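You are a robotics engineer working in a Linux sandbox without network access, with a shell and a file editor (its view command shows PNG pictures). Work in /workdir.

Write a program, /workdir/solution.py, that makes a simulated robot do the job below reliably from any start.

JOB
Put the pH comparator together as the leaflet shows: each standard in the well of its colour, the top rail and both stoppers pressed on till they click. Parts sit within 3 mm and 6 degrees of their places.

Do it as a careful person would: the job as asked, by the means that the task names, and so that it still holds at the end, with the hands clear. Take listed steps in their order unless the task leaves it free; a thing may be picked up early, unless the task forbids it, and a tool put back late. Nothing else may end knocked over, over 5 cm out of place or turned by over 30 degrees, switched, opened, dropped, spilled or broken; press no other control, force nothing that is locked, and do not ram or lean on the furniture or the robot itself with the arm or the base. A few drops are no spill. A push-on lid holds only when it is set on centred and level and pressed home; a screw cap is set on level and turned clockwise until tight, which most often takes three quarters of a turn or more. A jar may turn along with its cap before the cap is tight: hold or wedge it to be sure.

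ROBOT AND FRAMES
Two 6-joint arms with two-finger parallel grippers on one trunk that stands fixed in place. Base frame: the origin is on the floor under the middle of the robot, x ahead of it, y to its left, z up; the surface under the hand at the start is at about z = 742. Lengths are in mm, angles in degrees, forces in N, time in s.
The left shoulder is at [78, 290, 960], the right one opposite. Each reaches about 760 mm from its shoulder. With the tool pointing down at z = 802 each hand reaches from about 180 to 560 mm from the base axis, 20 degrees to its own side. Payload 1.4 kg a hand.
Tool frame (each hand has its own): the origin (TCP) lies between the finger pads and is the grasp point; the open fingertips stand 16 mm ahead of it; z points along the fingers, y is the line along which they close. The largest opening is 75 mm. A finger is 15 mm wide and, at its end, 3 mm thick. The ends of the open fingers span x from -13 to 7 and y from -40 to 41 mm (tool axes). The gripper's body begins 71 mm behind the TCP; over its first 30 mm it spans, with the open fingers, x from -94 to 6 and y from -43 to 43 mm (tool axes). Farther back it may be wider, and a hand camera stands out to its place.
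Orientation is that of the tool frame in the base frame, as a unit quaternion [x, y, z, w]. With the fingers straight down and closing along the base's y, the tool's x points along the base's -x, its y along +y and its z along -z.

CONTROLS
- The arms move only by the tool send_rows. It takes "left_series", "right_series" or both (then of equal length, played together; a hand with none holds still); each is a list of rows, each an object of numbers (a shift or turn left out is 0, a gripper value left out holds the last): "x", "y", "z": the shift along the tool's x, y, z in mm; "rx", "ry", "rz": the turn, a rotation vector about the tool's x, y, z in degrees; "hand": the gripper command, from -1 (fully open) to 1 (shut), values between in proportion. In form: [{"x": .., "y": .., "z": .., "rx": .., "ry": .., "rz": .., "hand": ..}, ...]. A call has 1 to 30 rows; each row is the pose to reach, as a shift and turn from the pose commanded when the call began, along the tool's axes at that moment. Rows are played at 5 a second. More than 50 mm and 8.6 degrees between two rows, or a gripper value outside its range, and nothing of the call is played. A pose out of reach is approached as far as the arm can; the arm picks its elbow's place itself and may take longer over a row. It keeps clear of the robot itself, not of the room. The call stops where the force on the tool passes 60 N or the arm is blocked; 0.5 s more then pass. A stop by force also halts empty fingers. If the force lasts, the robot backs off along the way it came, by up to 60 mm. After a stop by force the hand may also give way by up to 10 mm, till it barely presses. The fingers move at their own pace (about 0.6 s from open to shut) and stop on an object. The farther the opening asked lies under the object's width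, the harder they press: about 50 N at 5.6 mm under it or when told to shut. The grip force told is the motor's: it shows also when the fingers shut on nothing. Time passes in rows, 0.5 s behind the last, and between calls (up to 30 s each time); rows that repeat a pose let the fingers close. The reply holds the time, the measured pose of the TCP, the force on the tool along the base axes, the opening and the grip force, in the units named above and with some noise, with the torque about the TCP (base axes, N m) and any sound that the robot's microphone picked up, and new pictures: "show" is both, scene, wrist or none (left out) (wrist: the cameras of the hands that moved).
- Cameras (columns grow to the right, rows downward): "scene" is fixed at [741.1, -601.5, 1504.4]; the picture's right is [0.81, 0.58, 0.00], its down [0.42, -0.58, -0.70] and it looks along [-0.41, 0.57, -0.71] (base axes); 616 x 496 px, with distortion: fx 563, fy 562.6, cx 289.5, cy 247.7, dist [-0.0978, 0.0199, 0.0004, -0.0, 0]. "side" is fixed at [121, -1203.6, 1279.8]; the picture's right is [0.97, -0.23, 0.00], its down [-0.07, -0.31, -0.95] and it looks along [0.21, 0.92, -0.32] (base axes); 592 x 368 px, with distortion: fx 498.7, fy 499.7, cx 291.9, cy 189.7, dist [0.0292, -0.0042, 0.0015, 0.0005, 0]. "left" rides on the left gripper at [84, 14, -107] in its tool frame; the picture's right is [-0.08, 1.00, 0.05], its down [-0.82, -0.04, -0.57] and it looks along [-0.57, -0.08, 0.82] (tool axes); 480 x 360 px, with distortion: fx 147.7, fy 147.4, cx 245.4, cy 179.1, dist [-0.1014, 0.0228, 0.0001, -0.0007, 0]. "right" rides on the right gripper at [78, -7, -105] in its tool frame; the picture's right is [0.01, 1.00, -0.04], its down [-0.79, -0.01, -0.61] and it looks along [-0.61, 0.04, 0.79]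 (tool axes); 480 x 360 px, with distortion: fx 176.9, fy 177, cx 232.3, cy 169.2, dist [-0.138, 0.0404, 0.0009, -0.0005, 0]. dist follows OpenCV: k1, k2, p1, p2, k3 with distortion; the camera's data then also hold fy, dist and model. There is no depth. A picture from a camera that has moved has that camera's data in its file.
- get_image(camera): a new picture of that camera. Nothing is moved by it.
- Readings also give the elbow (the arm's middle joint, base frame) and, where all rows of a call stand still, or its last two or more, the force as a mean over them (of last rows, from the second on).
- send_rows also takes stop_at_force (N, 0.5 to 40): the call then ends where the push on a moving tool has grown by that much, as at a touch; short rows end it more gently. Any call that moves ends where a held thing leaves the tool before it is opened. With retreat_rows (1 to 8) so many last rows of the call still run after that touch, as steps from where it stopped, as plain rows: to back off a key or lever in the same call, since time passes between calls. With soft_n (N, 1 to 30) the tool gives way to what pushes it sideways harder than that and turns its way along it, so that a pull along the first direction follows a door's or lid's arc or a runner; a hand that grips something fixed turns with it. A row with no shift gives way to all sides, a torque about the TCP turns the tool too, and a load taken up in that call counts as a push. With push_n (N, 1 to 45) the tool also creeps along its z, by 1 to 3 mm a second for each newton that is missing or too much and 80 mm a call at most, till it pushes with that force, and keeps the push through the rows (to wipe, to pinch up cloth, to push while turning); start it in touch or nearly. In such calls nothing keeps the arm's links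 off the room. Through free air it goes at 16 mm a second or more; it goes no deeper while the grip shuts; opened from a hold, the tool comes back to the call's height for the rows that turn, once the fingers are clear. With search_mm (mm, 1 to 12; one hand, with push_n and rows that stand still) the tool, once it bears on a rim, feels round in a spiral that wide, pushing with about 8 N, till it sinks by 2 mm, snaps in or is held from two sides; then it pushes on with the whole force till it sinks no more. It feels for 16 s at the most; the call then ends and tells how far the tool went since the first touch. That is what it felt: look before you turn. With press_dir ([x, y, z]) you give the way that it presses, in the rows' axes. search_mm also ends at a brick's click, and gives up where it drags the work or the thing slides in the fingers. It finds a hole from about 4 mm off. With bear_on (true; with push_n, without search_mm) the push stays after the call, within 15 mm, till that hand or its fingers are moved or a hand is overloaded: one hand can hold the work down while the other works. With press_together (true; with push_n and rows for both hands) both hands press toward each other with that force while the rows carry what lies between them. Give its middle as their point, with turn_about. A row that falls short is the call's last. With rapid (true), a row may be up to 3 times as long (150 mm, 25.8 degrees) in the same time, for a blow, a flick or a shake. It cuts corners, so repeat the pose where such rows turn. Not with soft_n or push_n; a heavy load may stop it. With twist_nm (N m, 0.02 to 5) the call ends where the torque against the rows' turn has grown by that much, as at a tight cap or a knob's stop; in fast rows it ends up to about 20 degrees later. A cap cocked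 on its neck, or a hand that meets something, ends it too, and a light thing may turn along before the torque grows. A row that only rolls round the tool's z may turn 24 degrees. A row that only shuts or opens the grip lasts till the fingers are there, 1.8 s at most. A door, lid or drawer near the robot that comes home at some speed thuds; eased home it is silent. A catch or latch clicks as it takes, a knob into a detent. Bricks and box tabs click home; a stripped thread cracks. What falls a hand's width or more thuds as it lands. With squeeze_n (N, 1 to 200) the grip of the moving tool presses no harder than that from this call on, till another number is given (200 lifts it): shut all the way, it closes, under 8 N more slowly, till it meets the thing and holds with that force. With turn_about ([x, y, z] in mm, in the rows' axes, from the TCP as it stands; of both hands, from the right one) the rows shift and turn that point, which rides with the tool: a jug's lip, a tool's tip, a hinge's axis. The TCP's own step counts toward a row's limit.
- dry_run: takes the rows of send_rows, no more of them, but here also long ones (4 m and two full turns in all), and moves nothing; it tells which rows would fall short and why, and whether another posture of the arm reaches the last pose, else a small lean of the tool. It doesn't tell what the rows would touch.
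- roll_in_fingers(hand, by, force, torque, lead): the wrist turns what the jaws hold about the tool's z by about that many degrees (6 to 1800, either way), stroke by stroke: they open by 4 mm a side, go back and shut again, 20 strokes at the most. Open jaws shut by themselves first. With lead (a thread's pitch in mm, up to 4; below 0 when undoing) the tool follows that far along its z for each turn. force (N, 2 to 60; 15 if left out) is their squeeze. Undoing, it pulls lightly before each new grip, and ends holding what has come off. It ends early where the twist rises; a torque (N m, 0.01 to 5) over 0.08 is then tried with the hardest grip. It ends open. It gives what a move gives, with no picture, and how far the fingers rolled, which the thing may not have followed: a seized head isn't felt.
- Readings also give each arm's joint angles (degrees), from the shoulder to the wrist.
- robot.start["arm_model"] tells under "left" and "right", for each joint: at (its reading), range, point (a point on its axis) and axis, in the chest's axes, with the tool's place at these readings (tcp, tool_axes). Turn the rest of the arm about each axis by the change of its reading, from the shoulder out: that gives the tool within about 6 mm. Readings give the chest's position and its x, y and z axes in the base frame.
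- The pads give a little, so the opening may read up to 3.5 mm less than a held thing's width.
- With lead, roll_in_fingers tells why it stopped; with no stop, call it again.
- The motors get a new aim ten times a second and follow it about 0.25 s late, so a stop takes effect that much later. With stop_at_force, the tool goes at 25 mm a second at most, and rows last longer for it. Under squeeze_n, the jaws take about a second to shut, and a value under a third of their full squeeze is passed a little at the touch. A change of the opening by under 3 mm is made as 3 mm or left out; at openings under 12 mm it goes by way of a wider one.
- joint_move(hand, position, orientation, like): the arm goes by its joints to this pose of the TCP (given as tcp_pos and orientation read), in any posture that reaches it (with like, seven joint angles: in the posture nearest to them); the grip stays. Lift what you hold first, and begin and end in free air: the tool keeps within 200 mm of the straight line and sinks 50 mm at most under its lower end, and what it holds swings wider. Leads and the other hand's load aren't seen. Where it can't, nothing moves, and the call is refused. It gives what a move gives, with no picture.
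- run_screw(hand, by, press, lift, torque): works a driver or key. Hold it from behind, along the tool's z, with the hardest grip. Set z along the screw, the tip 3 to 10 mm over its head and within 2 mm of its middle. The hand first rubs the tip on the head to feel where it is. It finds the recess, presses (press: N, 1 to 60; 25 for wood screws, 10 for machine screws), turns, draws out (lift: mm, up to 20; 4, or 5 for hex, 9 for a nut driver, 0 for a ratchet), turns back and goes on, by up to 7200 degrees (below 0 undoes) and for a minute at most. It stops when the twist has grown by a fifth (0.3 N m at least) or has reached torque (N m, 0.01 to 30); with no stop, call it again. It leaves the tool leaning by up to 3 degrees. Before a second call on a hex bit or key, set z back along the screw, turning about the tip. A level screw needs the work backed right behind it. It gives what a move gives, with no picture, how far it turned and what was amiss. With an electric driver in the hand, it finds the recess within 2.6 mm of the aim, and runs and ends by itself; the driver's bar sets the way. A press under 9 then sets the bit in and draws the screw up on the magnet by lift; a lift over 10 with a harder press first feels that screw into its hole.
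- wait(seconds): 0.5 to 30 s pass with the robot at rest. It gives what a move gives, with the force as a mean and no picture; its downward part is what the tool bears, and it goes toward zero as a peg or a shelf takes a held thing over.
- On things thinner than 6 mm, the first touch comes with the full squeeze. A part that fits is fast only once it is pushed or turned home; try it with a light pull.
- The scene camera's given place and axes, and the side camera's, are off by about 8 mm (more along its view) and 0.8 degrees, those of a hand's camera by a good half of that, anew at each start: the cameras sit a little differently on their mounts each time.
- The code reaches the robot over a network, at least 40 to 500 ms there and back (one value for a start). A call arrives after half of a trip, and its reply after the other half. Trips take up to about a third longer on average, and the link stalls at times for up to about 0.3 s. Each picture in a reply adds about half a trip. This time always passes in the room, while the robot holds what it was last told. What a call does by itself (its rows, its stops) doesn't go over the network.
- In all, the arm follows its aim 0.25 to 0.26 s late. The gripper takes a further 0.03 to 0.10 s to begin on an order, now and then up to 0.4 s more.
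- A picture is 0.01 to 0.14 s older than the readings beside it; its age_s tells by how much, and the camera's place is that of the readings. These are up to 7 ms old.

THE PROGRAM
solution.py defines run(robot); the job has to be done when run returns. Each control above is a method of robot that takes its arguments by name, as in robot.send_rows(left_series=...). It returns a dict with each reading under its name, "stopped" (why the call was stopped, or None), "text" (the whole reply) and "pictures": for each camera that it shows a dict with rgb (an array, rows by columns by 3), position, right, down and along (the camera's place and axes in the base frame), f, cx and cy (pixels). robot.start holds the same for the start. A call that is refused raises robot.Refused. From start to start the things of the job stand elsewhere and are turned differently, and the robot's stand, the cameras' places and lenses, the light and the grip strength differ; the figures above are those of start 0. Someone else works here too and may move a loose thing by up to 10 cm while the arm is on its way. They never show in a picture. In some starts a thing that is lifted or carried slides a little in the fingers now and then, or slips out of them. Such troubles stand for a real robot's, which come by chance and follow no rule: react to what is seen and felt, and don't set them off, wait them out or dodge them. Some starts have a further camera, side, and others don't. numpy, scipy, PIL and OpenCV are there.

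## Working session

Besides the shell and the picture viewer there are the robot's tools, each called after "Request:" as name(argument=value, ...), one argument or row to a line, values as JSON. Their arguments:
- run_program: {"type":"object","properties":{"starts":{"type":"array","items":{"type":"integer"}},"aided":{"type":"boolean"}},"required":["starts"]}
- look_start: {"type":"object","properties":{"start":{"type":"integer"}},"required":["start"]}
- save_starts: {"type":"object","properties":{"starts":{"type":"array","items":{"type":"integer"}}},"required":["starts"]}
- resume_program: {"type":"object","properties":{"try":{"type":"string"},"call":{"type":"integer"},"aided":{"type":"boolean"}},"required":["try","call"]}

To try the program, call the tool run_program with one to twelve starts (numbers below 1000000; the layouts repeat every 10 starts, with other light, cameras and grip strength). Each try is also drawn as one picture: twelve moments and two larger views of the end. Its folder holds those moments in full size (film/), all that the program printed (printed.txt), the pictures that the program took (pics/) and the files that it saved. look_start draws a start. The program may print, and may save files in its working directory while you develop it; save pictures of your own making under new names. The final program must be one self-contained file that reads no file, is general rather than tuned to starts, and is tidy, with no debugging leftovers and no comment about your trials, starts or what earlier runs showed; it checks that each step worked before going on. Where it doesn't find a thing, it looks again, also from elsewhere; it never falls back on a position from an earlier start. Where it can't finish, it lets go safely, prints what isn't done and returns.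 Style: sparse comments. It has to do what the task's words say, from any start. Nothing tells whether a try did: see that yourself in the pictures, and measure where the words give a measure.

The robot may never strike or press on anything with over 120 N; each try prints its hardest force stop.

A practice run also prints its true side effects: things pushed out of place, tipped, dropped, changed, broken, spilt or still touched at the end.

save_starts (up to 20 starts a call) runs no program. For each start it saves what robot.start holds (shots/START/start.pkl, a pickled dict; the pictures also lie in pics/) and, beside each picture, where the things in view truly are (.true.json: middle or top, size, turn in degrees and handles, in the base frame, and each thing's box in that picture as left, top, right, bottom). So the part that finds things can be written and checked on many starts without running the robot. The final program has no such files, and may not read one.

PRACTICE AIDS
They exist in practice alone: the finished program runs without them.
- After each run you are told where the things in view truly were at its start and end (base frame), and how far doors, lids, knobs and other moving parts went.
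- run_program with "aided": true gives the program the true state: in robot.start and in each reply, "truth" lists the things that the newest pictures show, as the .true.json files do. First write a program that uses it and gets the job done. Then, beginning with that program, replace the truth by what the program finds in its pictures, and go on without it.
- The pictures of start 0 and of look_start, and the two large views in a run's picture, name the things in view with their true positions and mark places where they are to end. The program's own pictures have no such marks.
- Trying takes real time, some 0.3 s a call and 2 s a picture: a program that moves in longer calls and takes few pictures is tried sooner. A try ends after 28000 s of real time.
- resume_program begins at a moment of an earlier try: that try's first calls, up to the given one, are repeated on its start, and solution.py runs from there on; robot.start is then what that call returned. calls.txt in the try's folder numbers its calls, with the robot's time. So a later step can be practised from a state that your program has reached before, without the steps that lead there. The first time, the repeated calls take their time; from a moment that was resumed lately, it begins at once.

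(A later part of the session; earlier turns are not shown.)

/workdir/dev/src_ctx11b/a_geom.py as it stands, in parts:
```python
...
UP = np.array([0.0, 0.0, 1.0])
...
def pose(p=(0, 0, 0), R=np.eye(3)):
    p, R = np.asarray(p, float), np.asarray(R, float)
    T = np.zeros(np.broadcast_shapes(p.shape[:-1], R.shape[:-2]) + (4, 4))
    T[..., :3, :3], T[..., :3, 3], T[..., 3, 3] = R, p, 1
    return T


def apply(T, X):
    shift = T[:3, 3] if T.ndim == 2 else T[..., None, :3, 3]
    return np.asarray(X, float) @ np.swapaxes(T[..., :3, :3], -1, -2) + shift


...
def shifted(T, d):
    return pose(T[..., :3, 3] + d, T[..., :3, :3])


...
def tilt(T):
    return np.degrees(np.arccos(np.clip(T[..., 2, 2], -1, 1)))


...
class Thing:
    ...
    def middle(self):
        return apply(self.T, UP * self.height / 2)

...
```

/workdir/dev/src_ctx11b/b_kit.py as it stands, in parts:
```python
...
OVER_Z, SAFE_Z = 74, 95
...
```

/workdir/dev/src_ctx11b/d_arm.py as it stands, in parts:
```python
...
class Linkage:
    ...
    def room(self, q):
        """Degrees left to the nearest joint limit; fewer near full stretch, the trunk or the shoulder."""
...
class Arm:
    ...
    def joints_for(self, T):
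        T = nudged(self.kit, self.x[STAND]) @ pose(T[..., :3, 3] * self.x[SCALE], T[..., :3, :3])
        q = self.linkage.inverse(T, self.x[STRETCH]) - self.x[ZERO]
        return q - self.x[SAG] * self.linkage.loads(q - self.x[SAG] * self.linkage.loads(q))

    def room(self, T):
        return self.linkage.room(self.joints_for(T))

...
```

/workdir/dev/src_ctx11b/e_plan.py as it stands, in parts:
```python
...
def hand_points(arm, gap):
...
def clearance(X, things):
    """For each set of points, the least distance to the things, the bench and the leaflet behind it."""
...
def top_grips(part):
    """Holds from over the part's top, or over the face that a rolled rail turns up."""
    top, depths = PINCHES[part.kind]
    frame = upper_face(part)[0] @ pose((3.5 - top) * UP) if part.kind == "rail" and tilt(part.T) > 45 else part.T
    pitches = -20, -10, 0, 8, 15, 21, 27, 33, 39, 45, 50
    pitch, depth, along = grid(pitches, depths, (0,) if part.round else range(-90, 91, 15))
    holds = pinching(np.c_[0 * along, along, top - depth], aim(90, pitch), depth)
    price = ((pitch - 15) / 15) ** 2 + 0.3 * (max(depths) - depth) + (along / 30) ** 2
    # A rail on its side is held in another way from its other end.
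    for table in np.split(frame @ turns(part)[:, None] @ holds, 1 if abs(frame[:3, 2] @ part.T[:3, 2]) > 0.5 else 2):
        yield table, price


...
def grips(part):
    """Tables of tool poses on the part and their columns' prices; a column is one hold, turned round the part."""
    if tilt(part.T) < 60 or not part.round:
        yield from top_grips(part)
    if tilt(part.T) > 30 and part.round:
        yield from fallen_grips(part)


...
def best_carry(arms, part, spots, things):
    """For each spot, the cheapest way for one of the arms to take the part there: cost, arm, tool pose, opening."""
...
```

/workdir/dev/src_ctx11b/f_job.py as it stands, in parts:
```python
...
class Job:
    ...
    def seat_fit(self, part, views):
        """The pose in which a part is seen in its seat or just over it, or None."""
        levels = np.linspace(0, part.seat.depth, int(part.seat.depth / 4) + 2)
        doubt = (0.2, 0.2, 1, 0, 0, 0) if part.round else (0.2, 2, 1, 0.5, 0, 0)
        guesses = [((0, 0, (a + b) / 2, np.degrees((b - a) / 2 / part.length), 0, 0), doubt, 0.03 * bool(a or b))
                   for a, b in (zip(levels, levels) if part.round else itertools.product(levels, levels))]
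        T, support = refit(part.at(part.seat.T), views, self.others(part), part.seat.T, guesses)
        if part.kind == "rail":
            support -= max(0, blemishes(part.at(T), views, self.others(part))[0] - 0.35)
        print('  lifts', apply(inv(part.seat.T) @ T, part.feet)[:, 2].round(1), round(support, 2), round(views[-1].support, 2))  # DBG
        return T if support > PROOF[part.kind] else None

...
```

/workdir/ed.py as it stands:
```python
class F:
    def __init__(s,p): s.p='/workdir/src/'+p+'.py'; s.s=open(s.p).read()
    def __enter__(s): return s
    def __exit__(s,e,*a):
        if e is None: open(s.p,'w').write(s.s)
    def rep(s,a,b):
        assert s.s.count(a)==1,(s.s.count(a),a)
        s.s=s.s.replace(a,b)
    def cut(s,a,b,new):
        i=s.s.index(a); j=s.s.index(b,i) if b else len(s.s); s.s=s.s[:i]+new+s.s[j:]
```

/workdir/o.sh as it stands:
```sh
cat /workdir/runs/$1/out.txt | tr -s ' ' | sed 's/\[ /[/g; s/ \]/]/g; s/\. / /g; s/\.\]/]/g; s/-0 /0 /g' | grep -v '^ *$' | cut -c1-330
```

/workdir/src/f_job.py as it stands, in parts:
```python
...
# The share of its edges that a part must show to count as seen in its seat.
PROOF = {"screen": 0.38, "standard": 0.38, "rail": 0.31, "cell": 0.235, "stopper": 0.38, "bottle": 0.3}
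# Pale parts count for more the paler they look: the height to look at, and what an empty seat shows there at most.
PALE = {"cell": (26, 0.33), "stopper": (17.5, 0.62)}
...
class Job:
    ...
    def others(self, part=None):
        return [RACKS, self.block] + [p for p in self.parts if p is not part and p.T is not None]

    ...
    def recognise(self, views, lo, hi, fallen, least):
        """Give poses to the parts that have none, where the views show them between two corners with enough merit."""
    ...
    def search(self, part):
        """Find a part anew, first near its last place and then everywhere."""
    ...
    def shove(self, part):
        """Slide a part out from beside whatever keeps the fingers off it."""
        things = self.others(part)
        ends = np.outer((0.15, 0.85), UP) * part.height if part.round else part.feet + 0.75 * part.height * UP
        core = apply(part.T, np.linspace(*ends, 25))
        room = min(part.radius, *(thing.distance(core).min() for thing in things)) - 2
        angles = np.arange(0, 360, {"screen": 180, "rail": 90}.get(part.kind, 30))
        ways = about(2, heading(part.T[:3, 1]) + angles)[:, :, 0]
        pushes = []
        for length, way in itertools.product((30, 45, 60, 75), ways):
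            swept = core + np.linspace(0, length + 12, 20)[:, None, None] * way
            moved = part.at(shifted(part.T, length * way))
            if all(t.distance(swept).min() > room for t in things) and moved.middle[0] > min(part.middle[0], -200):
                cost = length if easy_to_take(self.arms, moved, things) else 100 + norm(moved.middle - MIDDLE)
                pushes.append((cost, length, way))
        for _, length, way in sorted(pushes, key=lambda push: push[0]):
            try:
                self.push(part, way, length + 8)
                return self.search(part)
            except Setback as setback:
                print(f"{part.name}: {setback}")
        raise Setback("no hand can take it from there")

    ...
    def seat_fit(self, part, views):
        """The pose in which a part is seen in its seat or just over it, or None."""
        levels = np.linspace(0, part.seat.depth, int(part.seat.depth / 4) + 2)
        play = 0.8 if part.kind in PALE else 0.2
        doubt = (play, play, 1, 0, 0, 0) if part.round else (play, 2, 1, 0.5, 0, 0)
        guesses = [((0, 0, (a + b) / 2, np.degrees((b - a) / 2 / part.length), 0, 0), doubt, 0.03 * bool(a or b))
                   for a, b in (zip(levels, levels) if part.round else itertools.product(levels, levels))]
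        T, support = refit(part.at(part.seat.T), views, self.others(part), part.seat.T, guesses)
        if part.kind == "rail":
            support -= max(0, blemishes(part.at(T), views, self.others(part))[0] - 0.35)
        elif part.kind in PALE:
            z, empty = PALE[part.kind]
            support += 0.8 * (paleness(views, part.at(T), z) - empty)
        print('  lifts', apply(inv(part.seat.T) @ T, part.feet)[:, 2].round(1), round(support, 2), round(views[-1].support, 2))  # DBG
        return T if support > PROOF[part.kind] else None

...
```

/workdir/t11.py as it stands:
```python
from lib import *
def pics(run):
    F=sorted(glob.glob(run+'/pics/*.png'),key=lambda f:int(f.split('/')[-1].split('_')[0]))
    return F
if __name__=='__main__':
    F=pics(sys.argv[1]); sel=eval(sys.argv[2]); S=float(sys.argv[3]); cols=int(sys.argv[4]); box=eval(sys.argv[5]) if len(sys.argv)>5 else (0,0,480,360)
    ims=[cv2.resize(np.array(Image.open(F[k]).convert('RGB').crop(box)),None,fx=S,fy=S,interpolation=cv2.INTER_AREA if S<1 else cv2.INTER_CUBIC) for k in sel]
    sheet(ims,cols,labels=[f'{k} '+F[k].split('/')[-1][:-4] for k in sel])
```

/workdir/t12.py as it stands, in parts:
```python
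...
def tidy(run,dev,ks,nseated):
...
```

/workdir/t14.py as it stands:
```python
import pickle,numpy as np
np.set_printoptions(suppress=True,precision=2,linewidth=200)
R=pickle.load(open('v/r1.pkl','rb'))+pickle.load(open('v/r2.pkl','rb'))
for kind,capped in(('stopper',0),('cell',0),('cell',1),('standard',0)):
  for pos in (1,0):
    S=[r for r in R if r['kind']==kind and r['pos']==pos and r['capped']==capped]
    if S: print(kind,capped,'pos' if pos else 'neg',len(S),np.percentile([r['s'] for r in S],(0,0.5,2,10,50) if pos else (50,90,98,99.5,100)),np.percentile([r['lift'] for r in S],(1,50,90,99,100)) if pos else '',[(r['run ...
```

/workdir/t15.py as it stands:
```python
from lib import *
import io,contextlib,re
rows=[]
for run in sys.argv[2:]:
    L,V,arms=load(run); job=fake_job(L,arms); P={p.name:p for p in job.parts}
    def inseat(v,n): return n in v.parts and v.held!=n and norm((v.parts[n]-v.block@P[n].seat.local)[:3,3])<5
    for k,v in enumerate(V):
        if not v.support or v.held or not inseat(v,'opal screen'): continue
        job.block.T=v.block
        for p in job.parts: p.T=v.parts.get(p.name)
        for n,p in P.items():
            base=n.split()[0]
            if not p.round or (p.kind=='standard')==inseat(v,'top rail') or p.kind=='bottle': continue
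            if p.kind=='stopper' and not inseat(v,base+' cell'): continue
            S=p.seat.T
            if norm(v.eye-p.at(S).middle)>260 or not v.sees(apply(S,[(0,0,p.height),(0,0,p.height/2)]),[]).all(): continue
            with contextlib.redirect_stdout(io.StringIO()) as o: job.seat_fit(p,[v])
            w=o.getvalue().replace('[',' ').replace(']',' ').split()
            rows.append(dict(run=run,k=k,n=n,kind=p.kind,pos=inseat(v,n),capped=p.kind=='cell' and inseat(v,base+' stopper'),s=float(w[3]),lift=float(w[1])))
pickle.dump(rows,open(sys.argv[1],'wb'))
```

```bash
cd /workdir && export OMP_NUM_THREADS=1 OPENBLAS_NUM_THREADS=1; cat > t16.py <<'E'
from t12 import *
job,V=tidy('runs/053_start201','runs/054_start201',[90,94,*range(95,119),304],11)
st=job.parts[11]; print([p.middle.round() for p in job.parts[11:]])
for ks in (range(96,101),range(102,107),range(108,113),range(114,119)):
    st.T=None; job.recognise([V[k] for k in ks],(-100,-400),(200,-100),True,0.1); print(st.middle.round(),round(tilt(st.T)),round(st.merit,2))
a=job.arms[1]
for x in range(80,130,5):
    st.T=pose((x,-255,0)); c,arm,T,gap=best_carry(job.arms,st,[st.seat],job.others(st))[0]
    table,_=next(grips(st)); r=a.room(table); q=a.joints_for(table); i=r[:,-1].argmax()
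    print(x,round(c,1),None if T is None else round(180-tilt(T)),r.max(0)[-3:],q[i,-1].round(),a.room(shifted(table[i,-1],OVER_Z*UP)).round(1),clearance(apply(table[i,-3:],hand_points(a,30)),job.others(st)))
print(a.linkage.limits)
E
python3 t16.py
```

```text
[array([  36., -263.,    9.]), array([-113., -385.,    2.]), array([ -52., -386.,   19.])]
[  91. -277.    9.] 0 0.36
[  91. -247.    9.] 0 0.35
[  88. -216.    9.] 0 0.38
[ 103. -246.    9.] 0 0.25
80 10.1 45 [-2.27  9.19 14.35] [13. 70. 57. -0. 84. -8.] 13.1 [ 5.44  5.34 -0.48]
85 11.3 45 [-2.27  7.23 13.05] [13. 71. 53.  1. 84. -8.] 11.7 [ 5.44  5.34 -0.48]
90 inf None [-2.27  4.75 11.63] [12. 73. 50.  3. 84. -8.] 10.2 [ 5.44  5.34 -0.48]
95 inf None [-2.27  0.63 10.06] [12. 75. 46.  5. 84. -8.] 8.4 [ 5.44  5.34 -0.48]
100 inf None [-2.27 -2.27  8.26] [12. 77. 41.  7. 84. -8.] 6.3 [ 5.44  5.34 -0.48]
105 inf None [-2.27 -2.27  6.09] [12. 80. 36. 10. 84. -8.] 3.5 [ 5.44  5.34 -0.48]
110 inf None [-2.27 -2.27  3.12] [12. 83. 29. 14. 84. -8.] -2.3 [ 5.44  5.34 -0.48]
115 inf None [-2.27 -2.27 -2.26] [12. 90. 15. 21. 84. -8.] -2.3 [ 5.44  5.34 -0.48]
120 inf None [-2.27 -2.27 -2.26] [12. 90. 15. 21. 84. -8.] -2.3 [ 6.02  6.33 -0.48]
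125 inf None [-2.27 -2.27 -2.26] [12. 90. 15. 21. 84. -8.] -2.3 [ 9.34  9.96 -0.48]
[[-148.    -88.     20.76  -88.      2.   -118.  ]
 [ 173.    118.    175.     88.    178.    118.  ]]
```

```bash
cd /workdir && export OMP_NUM_THREADS=1 OPENBLAS_NUM_THREADS=1; python3 - <<'E'
from ed import *
with F('f_job') as f:
    f.rep('''        play = 0.8 if part.kind in PALE else 0.2
        doubt = (play, play, 1, 0, 0, 0) if part.round else (play, 2, 1, 0.5, 0, 0)
''','''        doubt = (0.2, 0.2, 1, 0, 0, 0) if part.round else (0.2, 2, 1, 0.5, 0, 0)
''')
    f.rep('"cell": 0.235','"cell": 0.25')
    f.rep('''                return self.search(part)
            except Setback as setback:
                print(f"{part.name}: {setback}")
''','''                return self.search(part)
            except Setback:
                continue
''')
with F('e_plan') as f:
    f.rep('27, 33, 39, 45, 50\n','27, 33, 39, 45, 48.5, 55, 60\n')
    f.rep('price = ((pitch - 15) / 15) ** 2 + 0.3','price = ((pitch - 15) / 15) ** 2 + 30 * (pitch > 50) + 0.3')
    f.rep('48.5, 55','48.5, 50, 55')
E
(python3 t15.py v/r1.pkl runs/052_* runs/054_* runs/046_start13[0-4] & python3 t15.py v/r2.pkl runs/050_* runs/046_start13[5-9]; wait); python3 t14.py | cut -c1-100; python3 t16.py | sed -n 6,13p | cut -c1-14 | tr '\n' '|'; echo; sh o.sh 054_start202 | sed -n '/^opal/,/^purple/p' | cut -c1-260
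```

```text
stopper 0 pos 532 [0.51 0.55 0.62 0.7  0.84] [-0.8   0.    1.3   2.17  2.5 ] [('052_start152', 111, 
stopper 0 neg 232 [-0.22 -0.11  0.11  0.18  0.2 ]  [('052_start174', 117, 'out'), ('052_start174', 1
cell 0 pos 220 [0.48 0.48 0.48 0.54 0.7 ] [-0.76  0.2   0.6   1.5   4.4 ] [('052_start174', 116, 'ou
cell 0 neg 240 [-0.03  0.11  0.16  0.21  0.43]  [('050_start151', 305, 'out'), ('050_start151', 267,
cell 1 pos 513 [0.15 0.19 0.26 0.39 0.64] [ 0.   0.   9.4 12.5 13.2] [('052_start174', 122, 'out'), 
standard 0 pos 1316 [0.   0.34 0.42 0.48 0.56] [-0.58 -0.1   0.2   0.5  15.  ] [('054_start202', 99,
standard 0 neg 1310 [0.15 0.24 0.3  0.34 0.38]  [('046_start139', 40, 'red'), ('046_start139', 41, '
80 10.1 45 [14|85 11.3 45 [13|90 12.1 48 [11|95 12.6 48 [10|100 14.6 48 [ |105 inf None [|110 inf None [|115 inf None [|
opal screen right 39 10 1.4 check [-0.2 0.1 -0.1] 0.66 0.67 0.5 gap 2.9 off [-0.6 0.2 -0]
 lean 0 7.4 5.1 1.7 
 in hand [0.1 -0.4 0.3 0.3 -0.5 0.5] 0.72 0.5 8.1 at [5.9 4.5 38.6 7.2 4.6 30.8] way -7 [4.3 4.2 31 5 4.4 23.2] gap 2.9 off [3.3 5.8 5]
regrip [3.3 5.8 5 -0.8 -0.2 0.3] 
 in hand [-0.1 0.1 0.1 0.3 -0.1 0.1] 0.74 0.56 8.6 at [6.9 6.8 39.3 7.7 6.9 31.8] way -7 [3.5 5.9 30.5 5.1 6.1 21.9] gap 2.9 off [1.7 4.4 3.9]
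regrip [1.7 4.4 3.9 -0.4 -0.2 0] 
 in hand [-0.1 0.3 -0.1 0.3 0.2 0] 0.54 0.66 7.8 at [4.1 3.7 40 5.6 3.8 31.9] way -7 [3.5 3.7 30.9 4.5 3.9 22.3] gap 2.7 off [3.6 4.9 5.8]
regrip [3.6 4.9 5.8 -0.7 -0.2 0.1] 
 in hand [1.4 0.5 0.1 0.5 -0.7 0.1] 0.58 0.65 7.8 at [6 4.5 39.8 7.4 4.7 31.5] way -7 [4.8 3.9 30.3 5.4 4.1 22.8] gap 2.9 off [4 4.2 4.7]
regrip [4 4.2 4.7 -0.5 -0.1 0.1] 
 in hand [-0.2 0.2 0.1 0.3 -0.1 -0] 0.77 0.69 7.2 at [5.6 -0.2 37.4 6.7 -0.1 29.3] way -7 [4.9 1.6 31.3 5.9 1.8 22.3] !! it got away from the fingers
opal screen: it got away from the fingers
found [-13 2 52] 0 -186
opal screen right 20 14 2.0 1.4 check [-0.5 0.1 0] 0.45 0.72 1.6 1.9 1.5 gap 2.9 off [1 0.3 -1.7]
 lean 0 6.5 1.1 
 in hand [0.1 0.3 -0.1 0.6 0.2 0.2] 0.78 0.72 6.2 0.8 at [-0.7 3.2 29.5 0.9 3.4 21.8] way -7 [-1.2 3.4 21.7 -0.9 3.6 13.9] pull [0.9 0.5 11 0.5 0.5 11] then [-0.8 1.4 -2.2 -1.7 1.5 -3.3] 18 [-4.7 -0.7 0] 
 released, block [-17.1 -0.7 -5.6]
 lifts [-0.6 -0.3] 0.76 0.73
purple standard right 21 6 1.0 check [-0.3 -0.4 -0] 0.59 0.65 2.5 0.9 gap 12.9 off [-2.8 0.2 -2.2]
```

```bash
cd /workdir; ls; wc -l src/*; cat fin.sh b.sh; grep -n "def settle" -A60 src/d_arm.py
```

```text
__pycache__
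an.sh
b.sh
bias.py
dev
dr.py
e.py
e2.py
ed.py
fin.sh
fit0.pkl
fl.py
lib.py
mk.py
mont.py
names.py
o.sh
ph.py
ph.sh
pics
pl.py
pr.py
rc.py
runs
shots
sl.py
solution.py
src
st.py
start0
t.py
t1.py
t10.py
t11.py
t12.py
t13.py
t14.py
t15.py
t16.py
t2.py
t3.py
t4.py
t5.py
t6.py
t7.py
t8.py
t9.py
tidy.py
tr.py
up.py
v
   197 src/a_geom.py
    47 src/b_kit.py
   201 src/c_vis.py
   250 src/c_wfind.py
   404 src/d_arm.py
   250 src/e_plan.py
   632 src/f_job.py
    14 src/x_exp.py
     1 src/x_full.py
    18 src/x_noise.py
    22 src/x_press.py
     9 src/x_res.py
    55 src/z_dev.py
  2100 total
cd /workdir; cat src/[a-w]_*.py | grep -v '# DBG$' > solution.py; python3 -m py_compile solution.py; wc -l solution.py
cd /workdir; cat src/[a-w]_*.py src/${1:-x_exp}.py src/z_dev.py > solution.py; python3 -m py_compile solution.py
301:    def settle(self, T, points, tolerance, most=np.inf, sunk=np.inf):
302-        """Come down on pose T until these points of the tool's frame are within tolerance of their places.
303-
304-        Small corrections make the joints stick and jump, so each try lifts off and brings all of them in sliding.
305-        False if something is in the way, so that a try bears on it or misses by over most, or if one ends sunk too low.
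306-        """
307-        q, trim = self.within_limits(self.joints_for(T)), self.trim
308-        J = self.levers(q, np.mean(points, axis=0))
309-        back = np.r_[1, 1.8 * np.sign(J[2, 1:3]), 0, 0, 1.4]
310-        back[3:5] = np.clip(np.linalg.solve(J[:2, 3:5], -J[:2] @ back), -6, 6)
311-        for k in range(9):
312-            self.lead(q + np.outer((1, 1, 1, 1, 0.75, 0.5, 0.25, 0), back), np.outer([1] * 3 + [-1] * 5, np.sign(back)))
313-            off = apply(T, points) - apply(self.tool, points)
314-            miss = norm(off * [1, 1, 0.5], axis=1).max()
315-            print(round(miss, 1), end=' ')  # DBG
316-            if miss < tolerance * (1 + 0.1 * k):
317-                break
318-            if miss > most or self.force[2] > 4.5 or off[:, 2].min() > sunk or self.snapped:
319-                self.trim = trim
320-                return False
321-            self.trim = np.clip(self.trim + (q - self.q + self.x[PLAY] * self.lag) / min(k + 1.5, 3), -2, 2)
322-        return miss < 3 * tolerance
323-
324-    def press(self, point, most):
325-        """Bear straight down with a point of the tool, harder and harder until something snaps, then ease off.
326-
327-        The soft arm can't rest far behind its command, so the higher forces come as strokes that return at once.
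328-        """
329-        start = base = self.linkage.inverse(self.command)
330-        height = apply(self.tool, point)[2]
331-        for force in range(4, most + 1, 4):
332-            command = start - GIVE * force * np.degrees(self.levers(self.q, point)[2]) / 1000
333-            lead, step = (norm((self.linkage.forward(command) - T)[:3, 3]) for T in (self.reading, self.command))
334-            if lead < 190:
335-                self.send([*np.linspace(base, command, 4)[1:], command])
336-                base = command
337-            else:
338-                stroke = np.linspace(base, command, int(step / 44) + 2)
339-                self.send([*stroke[1:], *stroke[::-1]])
340-            print('   ', force, round(lead), self.force, apply(self.tool, point).round(1), self.snapped)  # DBG
341-            if self.snapped or apply(self.tool, point)[2] < height - 10 - force / 2.2:
342-                break
343-        self.send(np.linspace(base, start, 8)[1:])
344-
345-    def fingers(self, gap):
346-        self.call("send_rows", **{self.side + "_series": [{"hand": float(np.clip(1 - gap / 37.5, -1, 1))}] * 2})
347-
348-    def clasps(self, part):
349-        half = part.half_width(self.grip[1])
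350-        return abs(self.gap + 0.6 - 2 * half * self.x[SCALE]) < 1.2 + 0.1 * half
351-
352-    def hold(self, part, error):
353-        """Note a part as held. The pads centre and align it; what it is off the planned grip along them stays."""
354-        print('gap', self.gap, 'off', error[:3, 3].round(1))  # DBG
355-        self.held, self.felt_slide = part, np.zeros(3)
356-        self.grip = nudged(pose(), offset(error, pose()) * [1, 0, 1, 0, 1, 0]) @ self.grip
357-
358-    def hang(self, T):
359-        """How far the hand and its load reach below the tool's origin."""
360-        X = hand_points(self, self.gap)
361-        if self.held:
```

```bash
cd /workdir; cat src/f_job.py
```

```text
# ---------------------------------------------------------------- the job

# The parts in the leaflet's order: name, where its foot ends, and the height of the opening it enters.
STEPS = ([("opal screen", (15.45, 0, 7.5), 25.5)]
         + [(name + " standard", (0, ring[1], 7.5), 26) for name, ring in zip(HUES, RINGS)]
         + [("top rail", (0, 0, 57.5), 66.4)]
         + [(name + " cell", (-40.3, y, 7.5), 20) for name, y in (("middle", 14.9), ("outer", 74.8))]
         + [(name + " stopper", (-40.3, y, 49), 55.8) for name, y in (("middle", 14.9), ("outer", 74.8))]
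         + [("indicator bottle", (-40.3, -67.4, 7.5), 20)])

# A part that is pressed down slips the way that the hand leans, so it is aimed short by this much.
SHORT = {"screen": 0.3, "standard": 1.5, "rail": 0.3, "cell": 0.9, "stopper": 0.9, "bottle": 0.9}
# Where to aim, try by try, when a part doesn't go in: along the way that the hand leans, and across it.
AIMS = [(0, 0), (-0.9, 0.3), (0.1, -0.9), (0.1, 0.9), (1.2, 0), (-2.1, 0),
        (-0.4, -1.8), (-0.4, 1.8), (2.6, 0), (0, 0), (-3.4, 0)]
BENCH = (-290, -560), (148, 480)
AROUND = (0, 0), (70, 80), (70, -80), (-70, -80), (-70, 80)
# The share of its edges that a part must show to count as seen in its seat.
PROOF = {"screen": 0.38, "standard": 0.38, "rail": 0.31, "cell": 0.25, "stopper": 0.38, "bottle": 0.3}
# Pale parts count for more the paler they look: the height to look at, and what an empty seat shows there at most.
PALE = {"cell": (26, 0.33), "stopper": (17.5, 0.62)}


class Attempt:
    """One try at getting the held part into a spot, guided by a picture taken just over it."""

    def __init__(self, arm, spot, entry, view):
        self.arm, self.part, self.spot, self.entry, self.view = arm, arm.held, spot, entry, view
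        self.leaning = spot.depth > 0 and not self.part.round and tilt(entry) > 1

    def miss(self):
        """Where the part's feet are, from where they are to end."""
        T = inv(self.spot.T) @ nudged(self.arm.tool, self.view.error) @ self.view.grip
        return apply(T, self.part.feet) - apply(self.entry, self.part.feet)

    def tool(self, P):
        """The tool pose that has the part at the opening, moved by P."""
        return nudged(self.spot.T @ pose(self.spot.depth * UP) @ P @ self.entry @ inv(self.view.grip), -self.view.error)

    def poise(self, T, tolerance):
        # A stopper that has dipped into its cell would draw the cell up with it.
        sunk = 5 if self.part.kind == "stopper" else np.inf
        self.arm.settle(T, apply(self.view.grip, self.part.feet), tolerance, 7, sunk)
        print('at', self.miss()[:2 - self.part.round].ravel().round(1), end=' ')  # DBG

    def lower(self, height, enough):
        """Lower the part toward a height. True if it gets under enough."""
        arm, start, drop = self.arm, self.arm.tool, self.miss()[:, 2].mean() - height
        for more in (0, 2, 4):
            if arm.snapped or more and (self.miss()[:, 2].max() < enough or arm.force[2] > 3):
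                break
            arm.move(shifted(start, -(drop + more) * UP), pace=3)
        print('then', self.miss()[:2 - self.part.round].ravel().round(1), round(self.spot.depth), arm.force, end=' ')  # DBG
        return self.miss()[:, 2].max() < enough + 1.5 * self.leaning

    def thread(self, aside, farther):
        """Rub one corner of the screen into the slot, slide it to the slot's end and swing the other one in."""
        arm, depth, inward = self.arm, self.spot.depth, 3.5 + farther
        end = np.sign(self.spot.T[:3, 1] @ (apply(arm.tool, -170 * UP) - self.spot.T[:3, 3]))
        corner = np.array([0, end * self.part.length, 0])

        def tool(x, y, z, lean, dip):
            return self.tool(pose(corner + (x, -end * y, z), about(1, lean) @ about(0, -end * dip)) @ pose(-corner))

        first, last, lean = 0.9 + aside, -6.5, min(0, tilt(self.entry) - 7)
        if not self.leaning and arm.room(tool(last, inward, -4, lean, 2.2)) < 4:
            first, last, lean = -1.4 + aside, 4, 7
        if tilt(self.entry) > 16:
            self.poise(tool(first, farther / 4, 3, 0, 0), 0.9)
            arm.move(tool(first, 0, -2.5, 0, 0), tool(last, 0, -3, 0, -0.7), tool(-1.5, 0, -3.5, 0, -0.7), pace=2)
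            print('rub', self.miss().ravel().round(1), end=' ')  # DBG
            return (abs(self.miss()).max(0) < (1.4, 1.8, depth + 1.5)).all()
        self.poise(tool(first, inward, 3, lean, 2.2), 1.1)
        low = self.leaning - 5
        arm.move(tool(first, inward, -2.5, lean, 2.2), tool(last, inward, -4, lean, 2.2), tool(0, inward, low, 0, 2.2),
                 pace=2)
        print('way', round(lean), self.miss().ravel().round(1), end=' ')  # DBG
        for pull in (4, 8):
            if self.miss()[:, 2].min() < depth - 1.5 < self.miss()[:, 2].max():
                arm.move(tool(0, farther - pull, low, 0, 2.2), tool(0, farther - pull, -7, 0, -pull / 8),
                         tool(0, farther, -7, 0, 0), pace=2)
                print('pull', self.miss().ravel().round(1), end=' ')  # DBG
        return self.miss()[:, 2].max() < depth - 1.5

    def enter(self, along, across):
        """Aim off the middle by so much along and across the hand's heading and go down. True if the part is in."""
        depth, T = self.spot.depth, self.tool(pose(3 * UP))
        if self.part.kind == "screen" and self.spot is self.part.seat:
            inside = self.thread(across, -2.5 * along)
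        else:
            along -= SHORT[self.part.kind]
            self.poise(shifted(T, along * np.cross(T[:3, 1], UP) + across * T[:3, 1] * [1, 1, 0]), 0.8 if depth else 2)
            if self.miss()[:, 2].min() > depth + 16:
                return False
            if not depth:
                return self.lower(-1.5, 0.5) or self.miss()[:, 2].min() < 7
            if self.leaning:
                return self.lower(depth - 2, depth - 0.7) and abs(self.miss()[:, :2]).max() < 1.4
            inside = self.lower(depth - 5.5, depth - 2.5)
        return inside and (self.leaning or self.lower(-3, 2) or self.miss()[:, 2].mean() < max(depth / 2, 5.5))


class Job:
    def __init__(self, robot):
        self.robot = robot
        self.arms = [Arm(robot, side) for side in ("left", "right")]
        self.parts = [Thing(name, *SHAPES[name.split()[-1]]) for name, _, _ in STEPS]
        self.block = BLOCK.at(pose())
        self.block.spread = np.diag([0.3, 0.3, 0.1]) ** 2
        for part, (_, foot, mouth) in zip(self.parts, STEPS):
            leans = pose(R=about(1, -np.arange(0, 1 if part.round else 28, 3)))
            part.seat = Spot(self.block, pose(foot), mouth - foot[2], leans[:, None] @ turns(part))
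            part.merit, part.refuted, part.lost = 0, [], False
        self.active, self.seated, self.silent, self.drawn = None, [], [], np.zeros(6)

    def others(self, part=None):
        return [RACKS, self.block] + [p for p in self.parts if p is not part and p.T is not None]

    def look(self, arm):
        if self.block.distance(arm.tool[:3, 3]) < 70 and len(arm.sightings) > 8:
            self.block.spread = np.diag([2, 2, 0.7]) ** 2
        view = arm.look(self.block, self.others()[2:])
        for part in self.seated:
            part.T = part.seat.T
        return view

    def use(self, arm):
        if self.active is not arm:
            if self.active:
                self.active.rise()
                self.active.park()
            self.active = arm
            if arm:
                arm.park()

    def view_from(self, choices):
        """A picture from the cheapest of the (cost, arm, tool pose) choices that can be reached."""
        for _, arm, T in sorted(choices, key=lambda choice: choice[0])[:20:5]:
            try:
                self.use(arm)
                arm.travel(arm.above(T, SAFE_Z), None if arm.held else 75)
                return self.look(arm)
            except Setback as setback:
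                print(setback)
        raise Trouble("no hand gets to where it can look")

    # -- finding things

    def find_block(self):
        """The kit's rough place in the base frame, from a fixed camera or else from a hand's first picture."""
        first = self.robot.start["pictures"]
        for camera in [camera for camera in ("scene", "side", "left", "right") if camera in first]:
            pictures = first if camera in ("left", "right") else self.robot.get_image(camera=camera)["pictures"]
            view = View(pictures[camera])
            rings = find_rings(view, (520, 0, 772), 480, range(-40, 41, 2))
            if rings:
                X = view.on_plane(np.array(list(rings.values())), 772)
                step, middle = np.polyfit(np.array(list(rings)) - 3, X, 1)
                return pose(middle - 26 * UP, about(2, heading(step) - 90))
        raise Trouble("no camera shows the block")

    def calibrate(self, arm):
        """Look at the block from postures as unlike each other as can be."""
        self.use(arm)
        T, eye, _ = arm.viewpoints(RINGS[3] - [15, 0, 0], (170, 200, 240, 280), (-25, 0, 25), (-25, 0, 25))
        far = norm(eye - RINGS[3], axis=1)
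        keep = (far < max(330, far.min() + 90)) & (T[:, 2, 3] > SAFE_Z + 40)
        T, far = T[keep], far[keep]
        q = arm.joints_for(T) * [2, 1, 0.7, 1, 1.5, 0.7]
        novelty = -far - 4 * abs(q[:, 5])
        taken, views = [], []
        while len(arm.sightings) < 8:
            if len(taken) == 16:
                raise Trouble(f"the {arm.side} hand's camera can't make out the block")
            taken.append(novelty.argmax())
            try:
                arm.move(T[taken[-1]])
                views.append(self.look(arm))
            except Setback:
                arm.sync()
            novelty = np.min([norm(q - q[k], axis=1) for k in taken], axis=0) - 0.15 * far - 999 * (arm.room(T) < 4)
        return [view for view in views if view.support]

    def scan(self, targets, height):
        """Pictures of the targets, each from the arm that gets nearest over it."""
        shots = {arm: [] for arm in sorted(self.arms, key=lambda arm: arm is not self.active)}
        for target in np.array(targets, float):
            choices = []
            for arm in shots:
                T, eye, angles = arm.viewpoints(target, (height,))
                cost = norm(eye[:, :2] - target[:2], axis=1) + abs(angles[:, 0]) + 4 * abs(angles[:, 2] - 10)
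                choices += [(c + 60 * (arm is not self.active), arm, t) for c, t in zip(cost, T)]
            if choices:
                shots[min(choices, key=lambda choice: choice[0])[1]].append(choices)
        return [self.view_from(choices) for each in shots.values() for choices in each]

    def recognise(self, views, lo, hi, fallen, least):
        """Give poses to the parts that have none, where the views show them between two corners with enough merit."""
        xs, ys = np.arange(max(lo[0], BENCH[0][0]), min(hi[0], BENCH[1][0])), np.arange(lo[1], hi[1])
        missing = {kind: [p for p in self.parts if p.kind == kind and p.T is None] for kind in SHAPES}
        hues = [HUES[part.name.split()[0]] for part in missing["standard"]]
        # A stopper and the lower half of a cell look alike, so these two kinds compete for their places.
        for kinds in ["rail"], ["screen"], ["bottle"], ["standard"], ["stopper", "cell"]:
            found = [(*find, missing[kind]) for kind in kinds for part in missing[kind][:1]
                     for find in candidates(part, views, self.others(), xs, ys, fallen or kind == "stopper")]
            for merit, T, near, wanted in sorted(found, key=lambda find: -find[0]):
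                if wanted and merit > least + 0.1 * (not wanted[0].round) and is_free(wanted[0].at(T), self.others()):
                    hue = colour(near, wanted[0].at(T), 0.65 * wanted[0].height, self.others())[0]
                    if "standard" not in kinds or abs(wrap(hue - hues)).min() < 25:
                        part = wanted.pop(0)
                        part.hue, part.T, part.merit = hue, T, merit
        sort_standards([p for p in self.parts if p.kind == "standard" and p not in self.seated])

    def survey(self, height):
        zigzag = [(x, y, 20) for k, y in enumerate(range(-420, 400, 125)) for x in (30, -90, -200)[::(-1) ** k]]
        return self.scan(zigzag, height)

    def prepare(self):
        for arm in self.arms:
            arm.park()
        kit = self.find_block()
        views = []
        for arm in self.arms:
            arm.kit = kit
            views += self.calibrate(arm)
        self.recognise(views + self.survey(235), *BENCH, False, 0.15)
        for part in self.parts:
            if part.T is None:
                self.search(part)

    def search(self, part):
        """Find a part anew, first near its last place and then everywhere."""
        views, looked, sweeps, least = [], [], [(205, 0.15), (260, 0.12), (230, 0.09)], None
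        while part.T is not None or sweeps:
            if part.T is None:
                height, least = sweeps.pop(0)
                views += self.survey(height)
                self.recognise(views, *BENCH, True, least)
            elif len(looked) < 3 and all(norm(part.middle - place) > 110 for place in looked):
                looked.append(part.middle)
                (x, y, _), part.T = part.middle, None
                views += self.scan([(np.clip(x + dx, -210, 90), y + dy, 20) for dx, dy in AROUND], 235)
                area = BENCH if least else ((x - 230, y - 260), (x + 230, y + 260))
                self.recognise(views, *area, True, least or 0.28)
            else:
                break
        if part.T is None:
            raise Trouble(f"the {part.name} is nowhere to be seen")
        print('found', part.middle.round(), round(tilt(part.T)), round(heading(part.T[:3, 1]) - 90))  # DBG

    def face_block(self, eye):
        """A picture of the block from about that point of its frame; failing that, from higher up."""
        for rise in (0, 70, 140):
            choices = []
            for arm in [arm for arm in self.arms if arm.held] or self.arms:
                target = apply(self.block.T, (0, eye[1] / 2, 45))
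                T, eyes, angles = arm.viewpoints(target, range(150, 301, 25), sides=(-15, 0, 15))
                cost = norm(eyes - apply(self.block.T, eye) - rise * UP, axis=1) + abs(angles[:, 2] - 10)
                choices += [(c + 40 * (arm is not self.active), arm, t) for c, t in zip(cost, T)]
            view = self.view_from(choices)
            if view.support:
                return view
        raise Trouble("the block can't be made out")

    # -- carrying

    def confirm(self, part, view):
        """Update a loose part's pose from a close view. False if it doesn't show there."""
        doubt = (3, 3, 0, 0, 0, 3) if part.round else (3, 0.2, 0.3, 0, 0, 1)
        shifts = itertools.product((-6, 0, 6), (0, -6, 6) if part.round else (0,))
        guesses = [((x, y, 0, 0, 0, 0), doubt, 0.05 * bool(x or y)) for x, y in shifts]
< truncated lines 272-340 >
...       part, goal = arm.held, self.block.T @ pose(RINGS[3] - (2, 0, 0)) @ entry
        T = goal @ inv(arm.grip)
        arm.move(shifted(T, 25 * UP), shifted(T, -2 * UP), pace=4)
        arm.held = None
        arm.fingers(13)
        arm.fingers(0)
        if not arm.clasps(part):
            raise Setback("it got away from the fingers")
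        arm.hold(part, inv(arm.tool) @ T)
        print('regrip', offset(inv(arm.tool) @ T, pose()).round(1), end=' ')  # DBG
        arm.shift(14 * UP, 8)
        arm.move(shifted(part.seat.T @ entry @ inv(arm.grip), (part.seat.depth + 14) * UP), pace=8)

    def put(self, arm, spot):
        """Set the held part into a spot and let go."""
        part, entry = arm.held, self.line_up(arm, spot)
        for k, (along, across) in enumerate(AIMS):
            view = self.in_hand(arm)
            attempt = Attempt(arm, spot, entry, view)
            if abs(attempt.miss()[:, :2]).max() > 15 or not (view.support or spot.base is RACKS):
                print('!! no longer under it')  # DBG
                entry = self.line_up(arm, spot)
                continue
            if attempt.enter(along, across) or arm.snapped:
                break
            # A touch well over the opening shows that the part has slid in the fingers.
            miss = attempt.miss()
            early, touched = miss[:, 2].min() - spot.depth, arm.force[2] > 2.5 and abs(miss[:, :2]).max() < 8
            arm.shift((14 - min(early, 0)) * UP, 8)
            if part.kind == "screen":
                if spot is part.seat and tilt(entry) < 10 and (early > 3 or k in (3, 7)):
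                    self.regrip(arm, entry)
            elif 3 < early < 18 and touched:
                slide = -(early - 1) * view.tool[2, :3]
                arm.grip, arm.felt_slide = shifted(view.grip, slide), arm.felt_slide + slide
        else:
            raise Setback("it won't go in")
        print('\n  released, block', offset(self.block.T, pose())[[0, 1, 5]].round(1))  # DBG
        self.release(attempt)

    def release(self, attempt):
        """Let go of a part in its spot and draw clear."""
        arm, part, spot, entry = attempt.arm, attempt.part, attempt.spot, attempt.entry
        arm.held, part.T = None, spot.T @ spot.rest
        # A part let go askew needs room to fall level past the lower finger.
        askew = bool(abs(arm.tool[2, 1]) > 0.25)
        gaps = arm.gap + np.array([7] + [13] * bool(part.round or askew) + [20, 26, 32] * (askew and not part.round))
        free = np.array([clearance(apply(arm.tool, hand_points(arm, gap)), self.others(part)) for gap in gaps])
        arm.fingers(gaps[0] + tilt(entry) / 6 if attempt.leaning else gaps[free > min(3, free[0] - 0.2)].max())
        if attempt.leaning and not arm.snapped:
            arm.shift(spot.T[:3, 0] * (3 - entry[0, 2] * (part.height - 8)), 2)
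        elif askew:
            arm.shunned.append(arm.q)
            arm.shift(-22 * arm.tool[:3, 2], 3)
        arm.rise()

    def set_down(self, arm):
        """Set the held part down as it is, on a free part of the board."""
        part, things = arm.held, self.others(arm.held)
        for place in open_places(things, 20, 30):
            T = pose(place + (arm.hang(arm.tool) + 1) * UP, arm.tool[:3, :3])
            X = np.r_[apply(T @ arm.grip, part.edges(1000 * UP)[:, :3]), apply(T, hand_points(arm, arm.gap + 12))]
            if arm.room(T) > 3 and clearance(X, things) > 0:
                arm.travel(T)
                break
        arm.held = None
        arm.fingers(arm.gap + 12)

    def carry(self, part):
        """Take a part to its seat or a stage nearer; one that won't go in is set aside to be taken anew."""
        cost, target, arm, T, gap = route(self.arms, part, part.seat, self.others(part))
        part.refuted.append(part.T)
        if cost == np.inf:
            return self.shove(part)
        print(part.name, arm.side, round(180 - tilt(T)), round(cost), 'relay' * (target is not part.seat), end=' ')  # DBG
        self.pick(arm, part, T, gap)
        things = self.others(part)
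        for spot in [target, *standing_spots(part, self.block, things), *lying_spots(part, things), target]:
            try:
                self.put(arm, spot)
                return None if spot is part.seat else self.search(part)
            except Setback as setback:
                print('!!', setback)  # DBG
                arm.shunned.append(arm.joints_for(T))
                if not arm.held:
                    raise
        self.set_down(arm)
        raise Setback("it had to be set down on the board")

    # -- pressing and pushing

    def poke(self, point, things, shifts=()):
        """Bring shut fingertips to a point given in the block's frame."""
        planned = self.block.T
        arm, T = best_poke(self.arms, apply(planned, point), things, shifts)
        self.use(arm)
        arm.travel(shifted(T, 22 * UP), 0)
        view = self.look(arm)
        if not view.support or norm(offset(self.block.T, planned)) > 8:
            raise Setback("the block isn't where it was")
        arm.settle(nudged(self.block.T @ inv(planned) @ T, -view.error), [TIP], 1.2, 9)
        return arm

    def press(self, part, y, lift, force):
        """Press on a part that sits lift over its seat."""
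        arm = self.poke(apply(part.seat.local, (0, y, part.height + lift + 4)), self.others())
        arm.shunned.append(arm.q)
        arm.shift(-6 * UP, 3)
        arm.press(TIP, force)
        arm.rise()

    def push(self, part, way, length):
        """Push a part in a level direction with the fingertips."""
        corners, stroke = apply(part.T, part.corners), (length + 5) * way
        point = part.middle - way * (np.ptp(corners @ way) / 2 + 9)
        point[2] = corners[:, 2].min() + 6 if part.round else corners[:, 2].max() - 6
        passed = [thing.at(shifted(thing.T, -k * stroke)) for thing in self.others(part) for k in (0, 0.33, 0.67, 1)]
        arm = self.poke(apply(inv(self.block.T), point), [part, *passed], [stroke])
        arm.shift(stroke, 1.5 + length / 20)
        arm.shift(-10 * way, 4)
        arm.rise()

    def shove(self, part):
        """Slide a part out from beside whatever keeps the fingers off it."""
        things = self.others(part)
        ends = np.outer((0.15, 0.85), UP) * part.height if part.round else part.feet + 0.75 * part.height * UP
        core = apply(part.T, np.linspace(*ends, 25))
        room = min(part.radius, *(thing.distance(core).min() for thing in things)) - 2
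        angles = np.arange(0, 360, {"screen": 180, "rail": 90}.get(part.kind, 30))
        ways = about(2, heading(part.T[:3, 1]) + angles)[:, :, 0]
        pushes = []
        for length, way in itertools.product((30, 45, 60, 75), ways):
            swept = core + np.linspace(0, length + 12, 20)[:, None, None] * way
            moved = part.at(shifted(part.T, length * way))
            if all(t.distance(swept).min() > room for t in things) and moved.middle[0] > min(part.middle[0], -200):
                cost = length if easy_to_take(self.arms, moved, things) else 100 + norm(moved.middle - MIDDLE)
                pushes.append((cost, length, way))
        for _, length, way in sorted(pushes, key=lambda push: push[0]):
            try:
                self.push(part, way, length + 8)
                return self.search(part)
            except Setback:
                continue
        raise Setback("no hand can take it from there")

    def slide_block(self, point, dip, length):
        """Slide the block along its x with the fingertips, which start at a point of its frame and go down by dip."""
        way = np.sign(length) * self.block.T[:3, 0]
        try:
            arm = self.poke(point, self.others(), [abs(length) * way])
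            start, low = self.block.T, shifted(arm.tool, -dip * UP)
            arm.move(low, shifted(low, abs(length) * way - 0.5 * dip * UP), pace=3)
            print('SLID', arm.side, round(180 - tilt(low)), length, (arm.tool - low)[:3, 3].round(1), arm.force, end=' ')  # DBG
            self.block.T = shifted(start, (arm.tool - low)[:3, 3] * [1, 1, 0] - 5 * way)
            self.block.spread = np.diag([5, 5, 4]) ** 2
            arm.shift(-4 * way, 3)
            self.face_block((-100, 0, 220))
            self.drawn += offset(self.block.T, start)
        except Setback as setback:
            print(f"{self.block.name}: {setback}")
            self.face_block((-100, 0, 220))
        print('seen', offset(self.block.T, pose())[[0, 1, 5]].round(1))  # DBG

    def draw_block(self):
        """Draw a block that stands at the edge of the arms' reach a little nearer."""
        waiting = [part for part in self.parts if part not in self.seated and part.T is not None]
        for give in (20, 24, 28):
            handle, length = best_draw(self.arms, self.block, self.drawn, waiting, self.seated)
            if not length:
                break
            self.slide_block(handle + 5 * UP, 14, -give - length)

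    def return_block(self):
        for _ in range(2):
            length = norm(self.drawn[:2])
            if length > 30 and self.block.T[0, 3] < -20:
                self.slide_block((-67, np.clip(self.drawn[5] / SWERVE / length, -30, 30), 11), 0, length + 8)

    def seat_fit(self, part, views):
        """The pose in which a part is seen in its seat or just over it, or None."""
        levels = np.linspace(0, part.seat.depth, int(part.seat.depth / 4) + 2)
        doubt = (0.2, 0.2, 1, 0, 0, 0) if part.round else (0.2, 2, 1, 0.5, 0, 0)
        guesses = [((0, 0, (a + b) / 2, np.degrees((b - a) / 2 / part.length), 0, 0), doubt, 0.03 * bool(a or b))
                   for a, b in (zip(levels, levels) if part.round else itertools.product(levels, levels))]
        T, support = refit(part.at(part.seat.T), views, self.others(part), part.seat.T, guesses)
        if part.kind == "rail":
            support -= max(0, blemishes(part.at(T), views, self.others(part))[0] - 0.35)
        elif part.kind in PALE:
            z, empty = PALE[part.kind]
            support += 0.8 * (paleness(views, part.at(T), z) - empty)
        print('  lifts', apply(inv(part.seat.T) @ T, part.feet)[:, 2].round(1), round(support, 2), round(views[-1].support, 2))  # DBG
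        return T if support > PROOF[part.kind] else None

    def secure(self, part):
        """See that a part sits right in its seat, help it down if not, and press it home if it is to click."""
        y, clicks, presses = part.seat.local[1, 3], part.kind in ("rail", "stopper"), 0
        for k in range(9):
            if clicks and any(arm.snapped for arm in self.arms):
                return self.seated.append(part)
            T = self.seat_fit(part, [self.look(self.active)]) if part.round and not k else None
            if T is None or T[2, 3] > part.seat.T[2, 3] + 2.5:
                views = [self.face_block(eye) for eye in ((-110, y - 50, 230), (-110, y + 50, 180))]
                T = self.seat_fit(part, views)
            if T is None:
                self.recheck(y, views)
                raise Setback("it isn't in its place")
            part.T, lifts = T, apply(inv(part.seat.T) @ T, part.feet)[:, 2]
            end = np.sign(lifts[1] - lifts[0])
            if lifts.max() < 3 and (not clicks or presses == 5):
                self.silent += [part] * clicks
                return self.seated.append(part)
            try:
                if part.kind == "screen" and lifts.max() > part.seat.depth - 4 > lifts.min():
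                    self.push(part, -end * part.seat.T[:3, 1], 9 + k)
                elif clicks and lifts.max() < 4.5:
                    self.press(part, (0, 0.6, -0.6)[k % 3] * part.feet[1, 1], lifts.max(), 56)
                    presses += 1
                elif k < 2:
                    self.press(part, 0.5 * end * part.feet[1, 1], lifts.max(), 8)
                else:
                    return
            except Setback as setback:
                print(f"{part.name}: {setback}")

    def recheck(self, y, views):
        """Strike off the loose parts near y that no longer show in their seats."""
        loose = "cell" if any(part.kind == "rail" for part in self.seated) else "standard"
        for part in [part for part in self.seated if part.kind == loose and abs(part.seat.local[1, 3] - y) < 35]:
            if self.seat_fit(part, views) is None:
                self.seated.remove(part)
                part.lost = True

    def advance(self, part):
        """One go at a part: find it if need be, carry it and see to its seat."""
        if part.lost or part.T is None:
            self.search(part)
        part.lost = False
        for step in self.carry, self.secure:
            try:
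                if step == self.carry or norm((part.T - part.seat.T)[:2, 3]) < 8:
                    step(part)
            except Setback as setback:
                print(f"{part.name}: {setback}")
                self.active.shunned.append(self.active.q)
                part.lost = True

    def assemble(self):
        goes, place = [], None
        while len(self.seated) < len(self.parts):
            part = next(part for part in self.parts if part not in self.seated)
            if goes.count(part) == 12:
                raise Trouble(f"the {part.name} couldn't be put in")
            if [part] != goes[-1:]:
                for arm in self.arms:
                    arm.snapped, arm.shunned = False, []
            if place is None or norm(offset(self.block.T, place)) > 15:
                self.draw_block()
                place = self.block.T
            goes.append(part)
            self.advance(part)
            if part in self.seated:
                part.T = part.seat.T

    def inspect(self):
        """The parts not seen in their seats. The screen is hidden by now, and the cells show by their stoppers."""
        views = [self.face_block((-150, y, 170)) for y in (-90, 0, 90)]
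        fits = {part: self.seat_fit(part, views) for part in self.seated if part.kind not in ("screen", "cell")}
        return [part for part, T in fits.items()
                if T is None or part.kind != "standard" and T[2, 3] > part.seat.T[2, 3] + 3]

    def withdraw(self):
        if self.active and self.active.held:
            self.set_down(self.active)
        self.use(None)


def run(robot):
    job, unsure = Job(robot), []
    DEV['job'] = job  # DBG
    try:
        job.prepare()
        job.assemble()
        job.return_block()
        unsure = job.inspect()
    except (Trouble, robot.Refused, np.linalg.LinAlgError) as trouble:
        print(f"Stopped: {trouble}.")
    try:
        job.withdraw()
    except Trouble as trouble:
        print(f"The hands may not be clear: {trouble}.")
    undone = [part.name for part in job.parts if part in unsure + job.silent or part not in job.seated]
    print("Not in place: " + ", ".join(undone) if undone else "The comparator is put together.")
    DEV['summary'] = ' '.join(undone[:2]) or 'DONE'  # DBG
```

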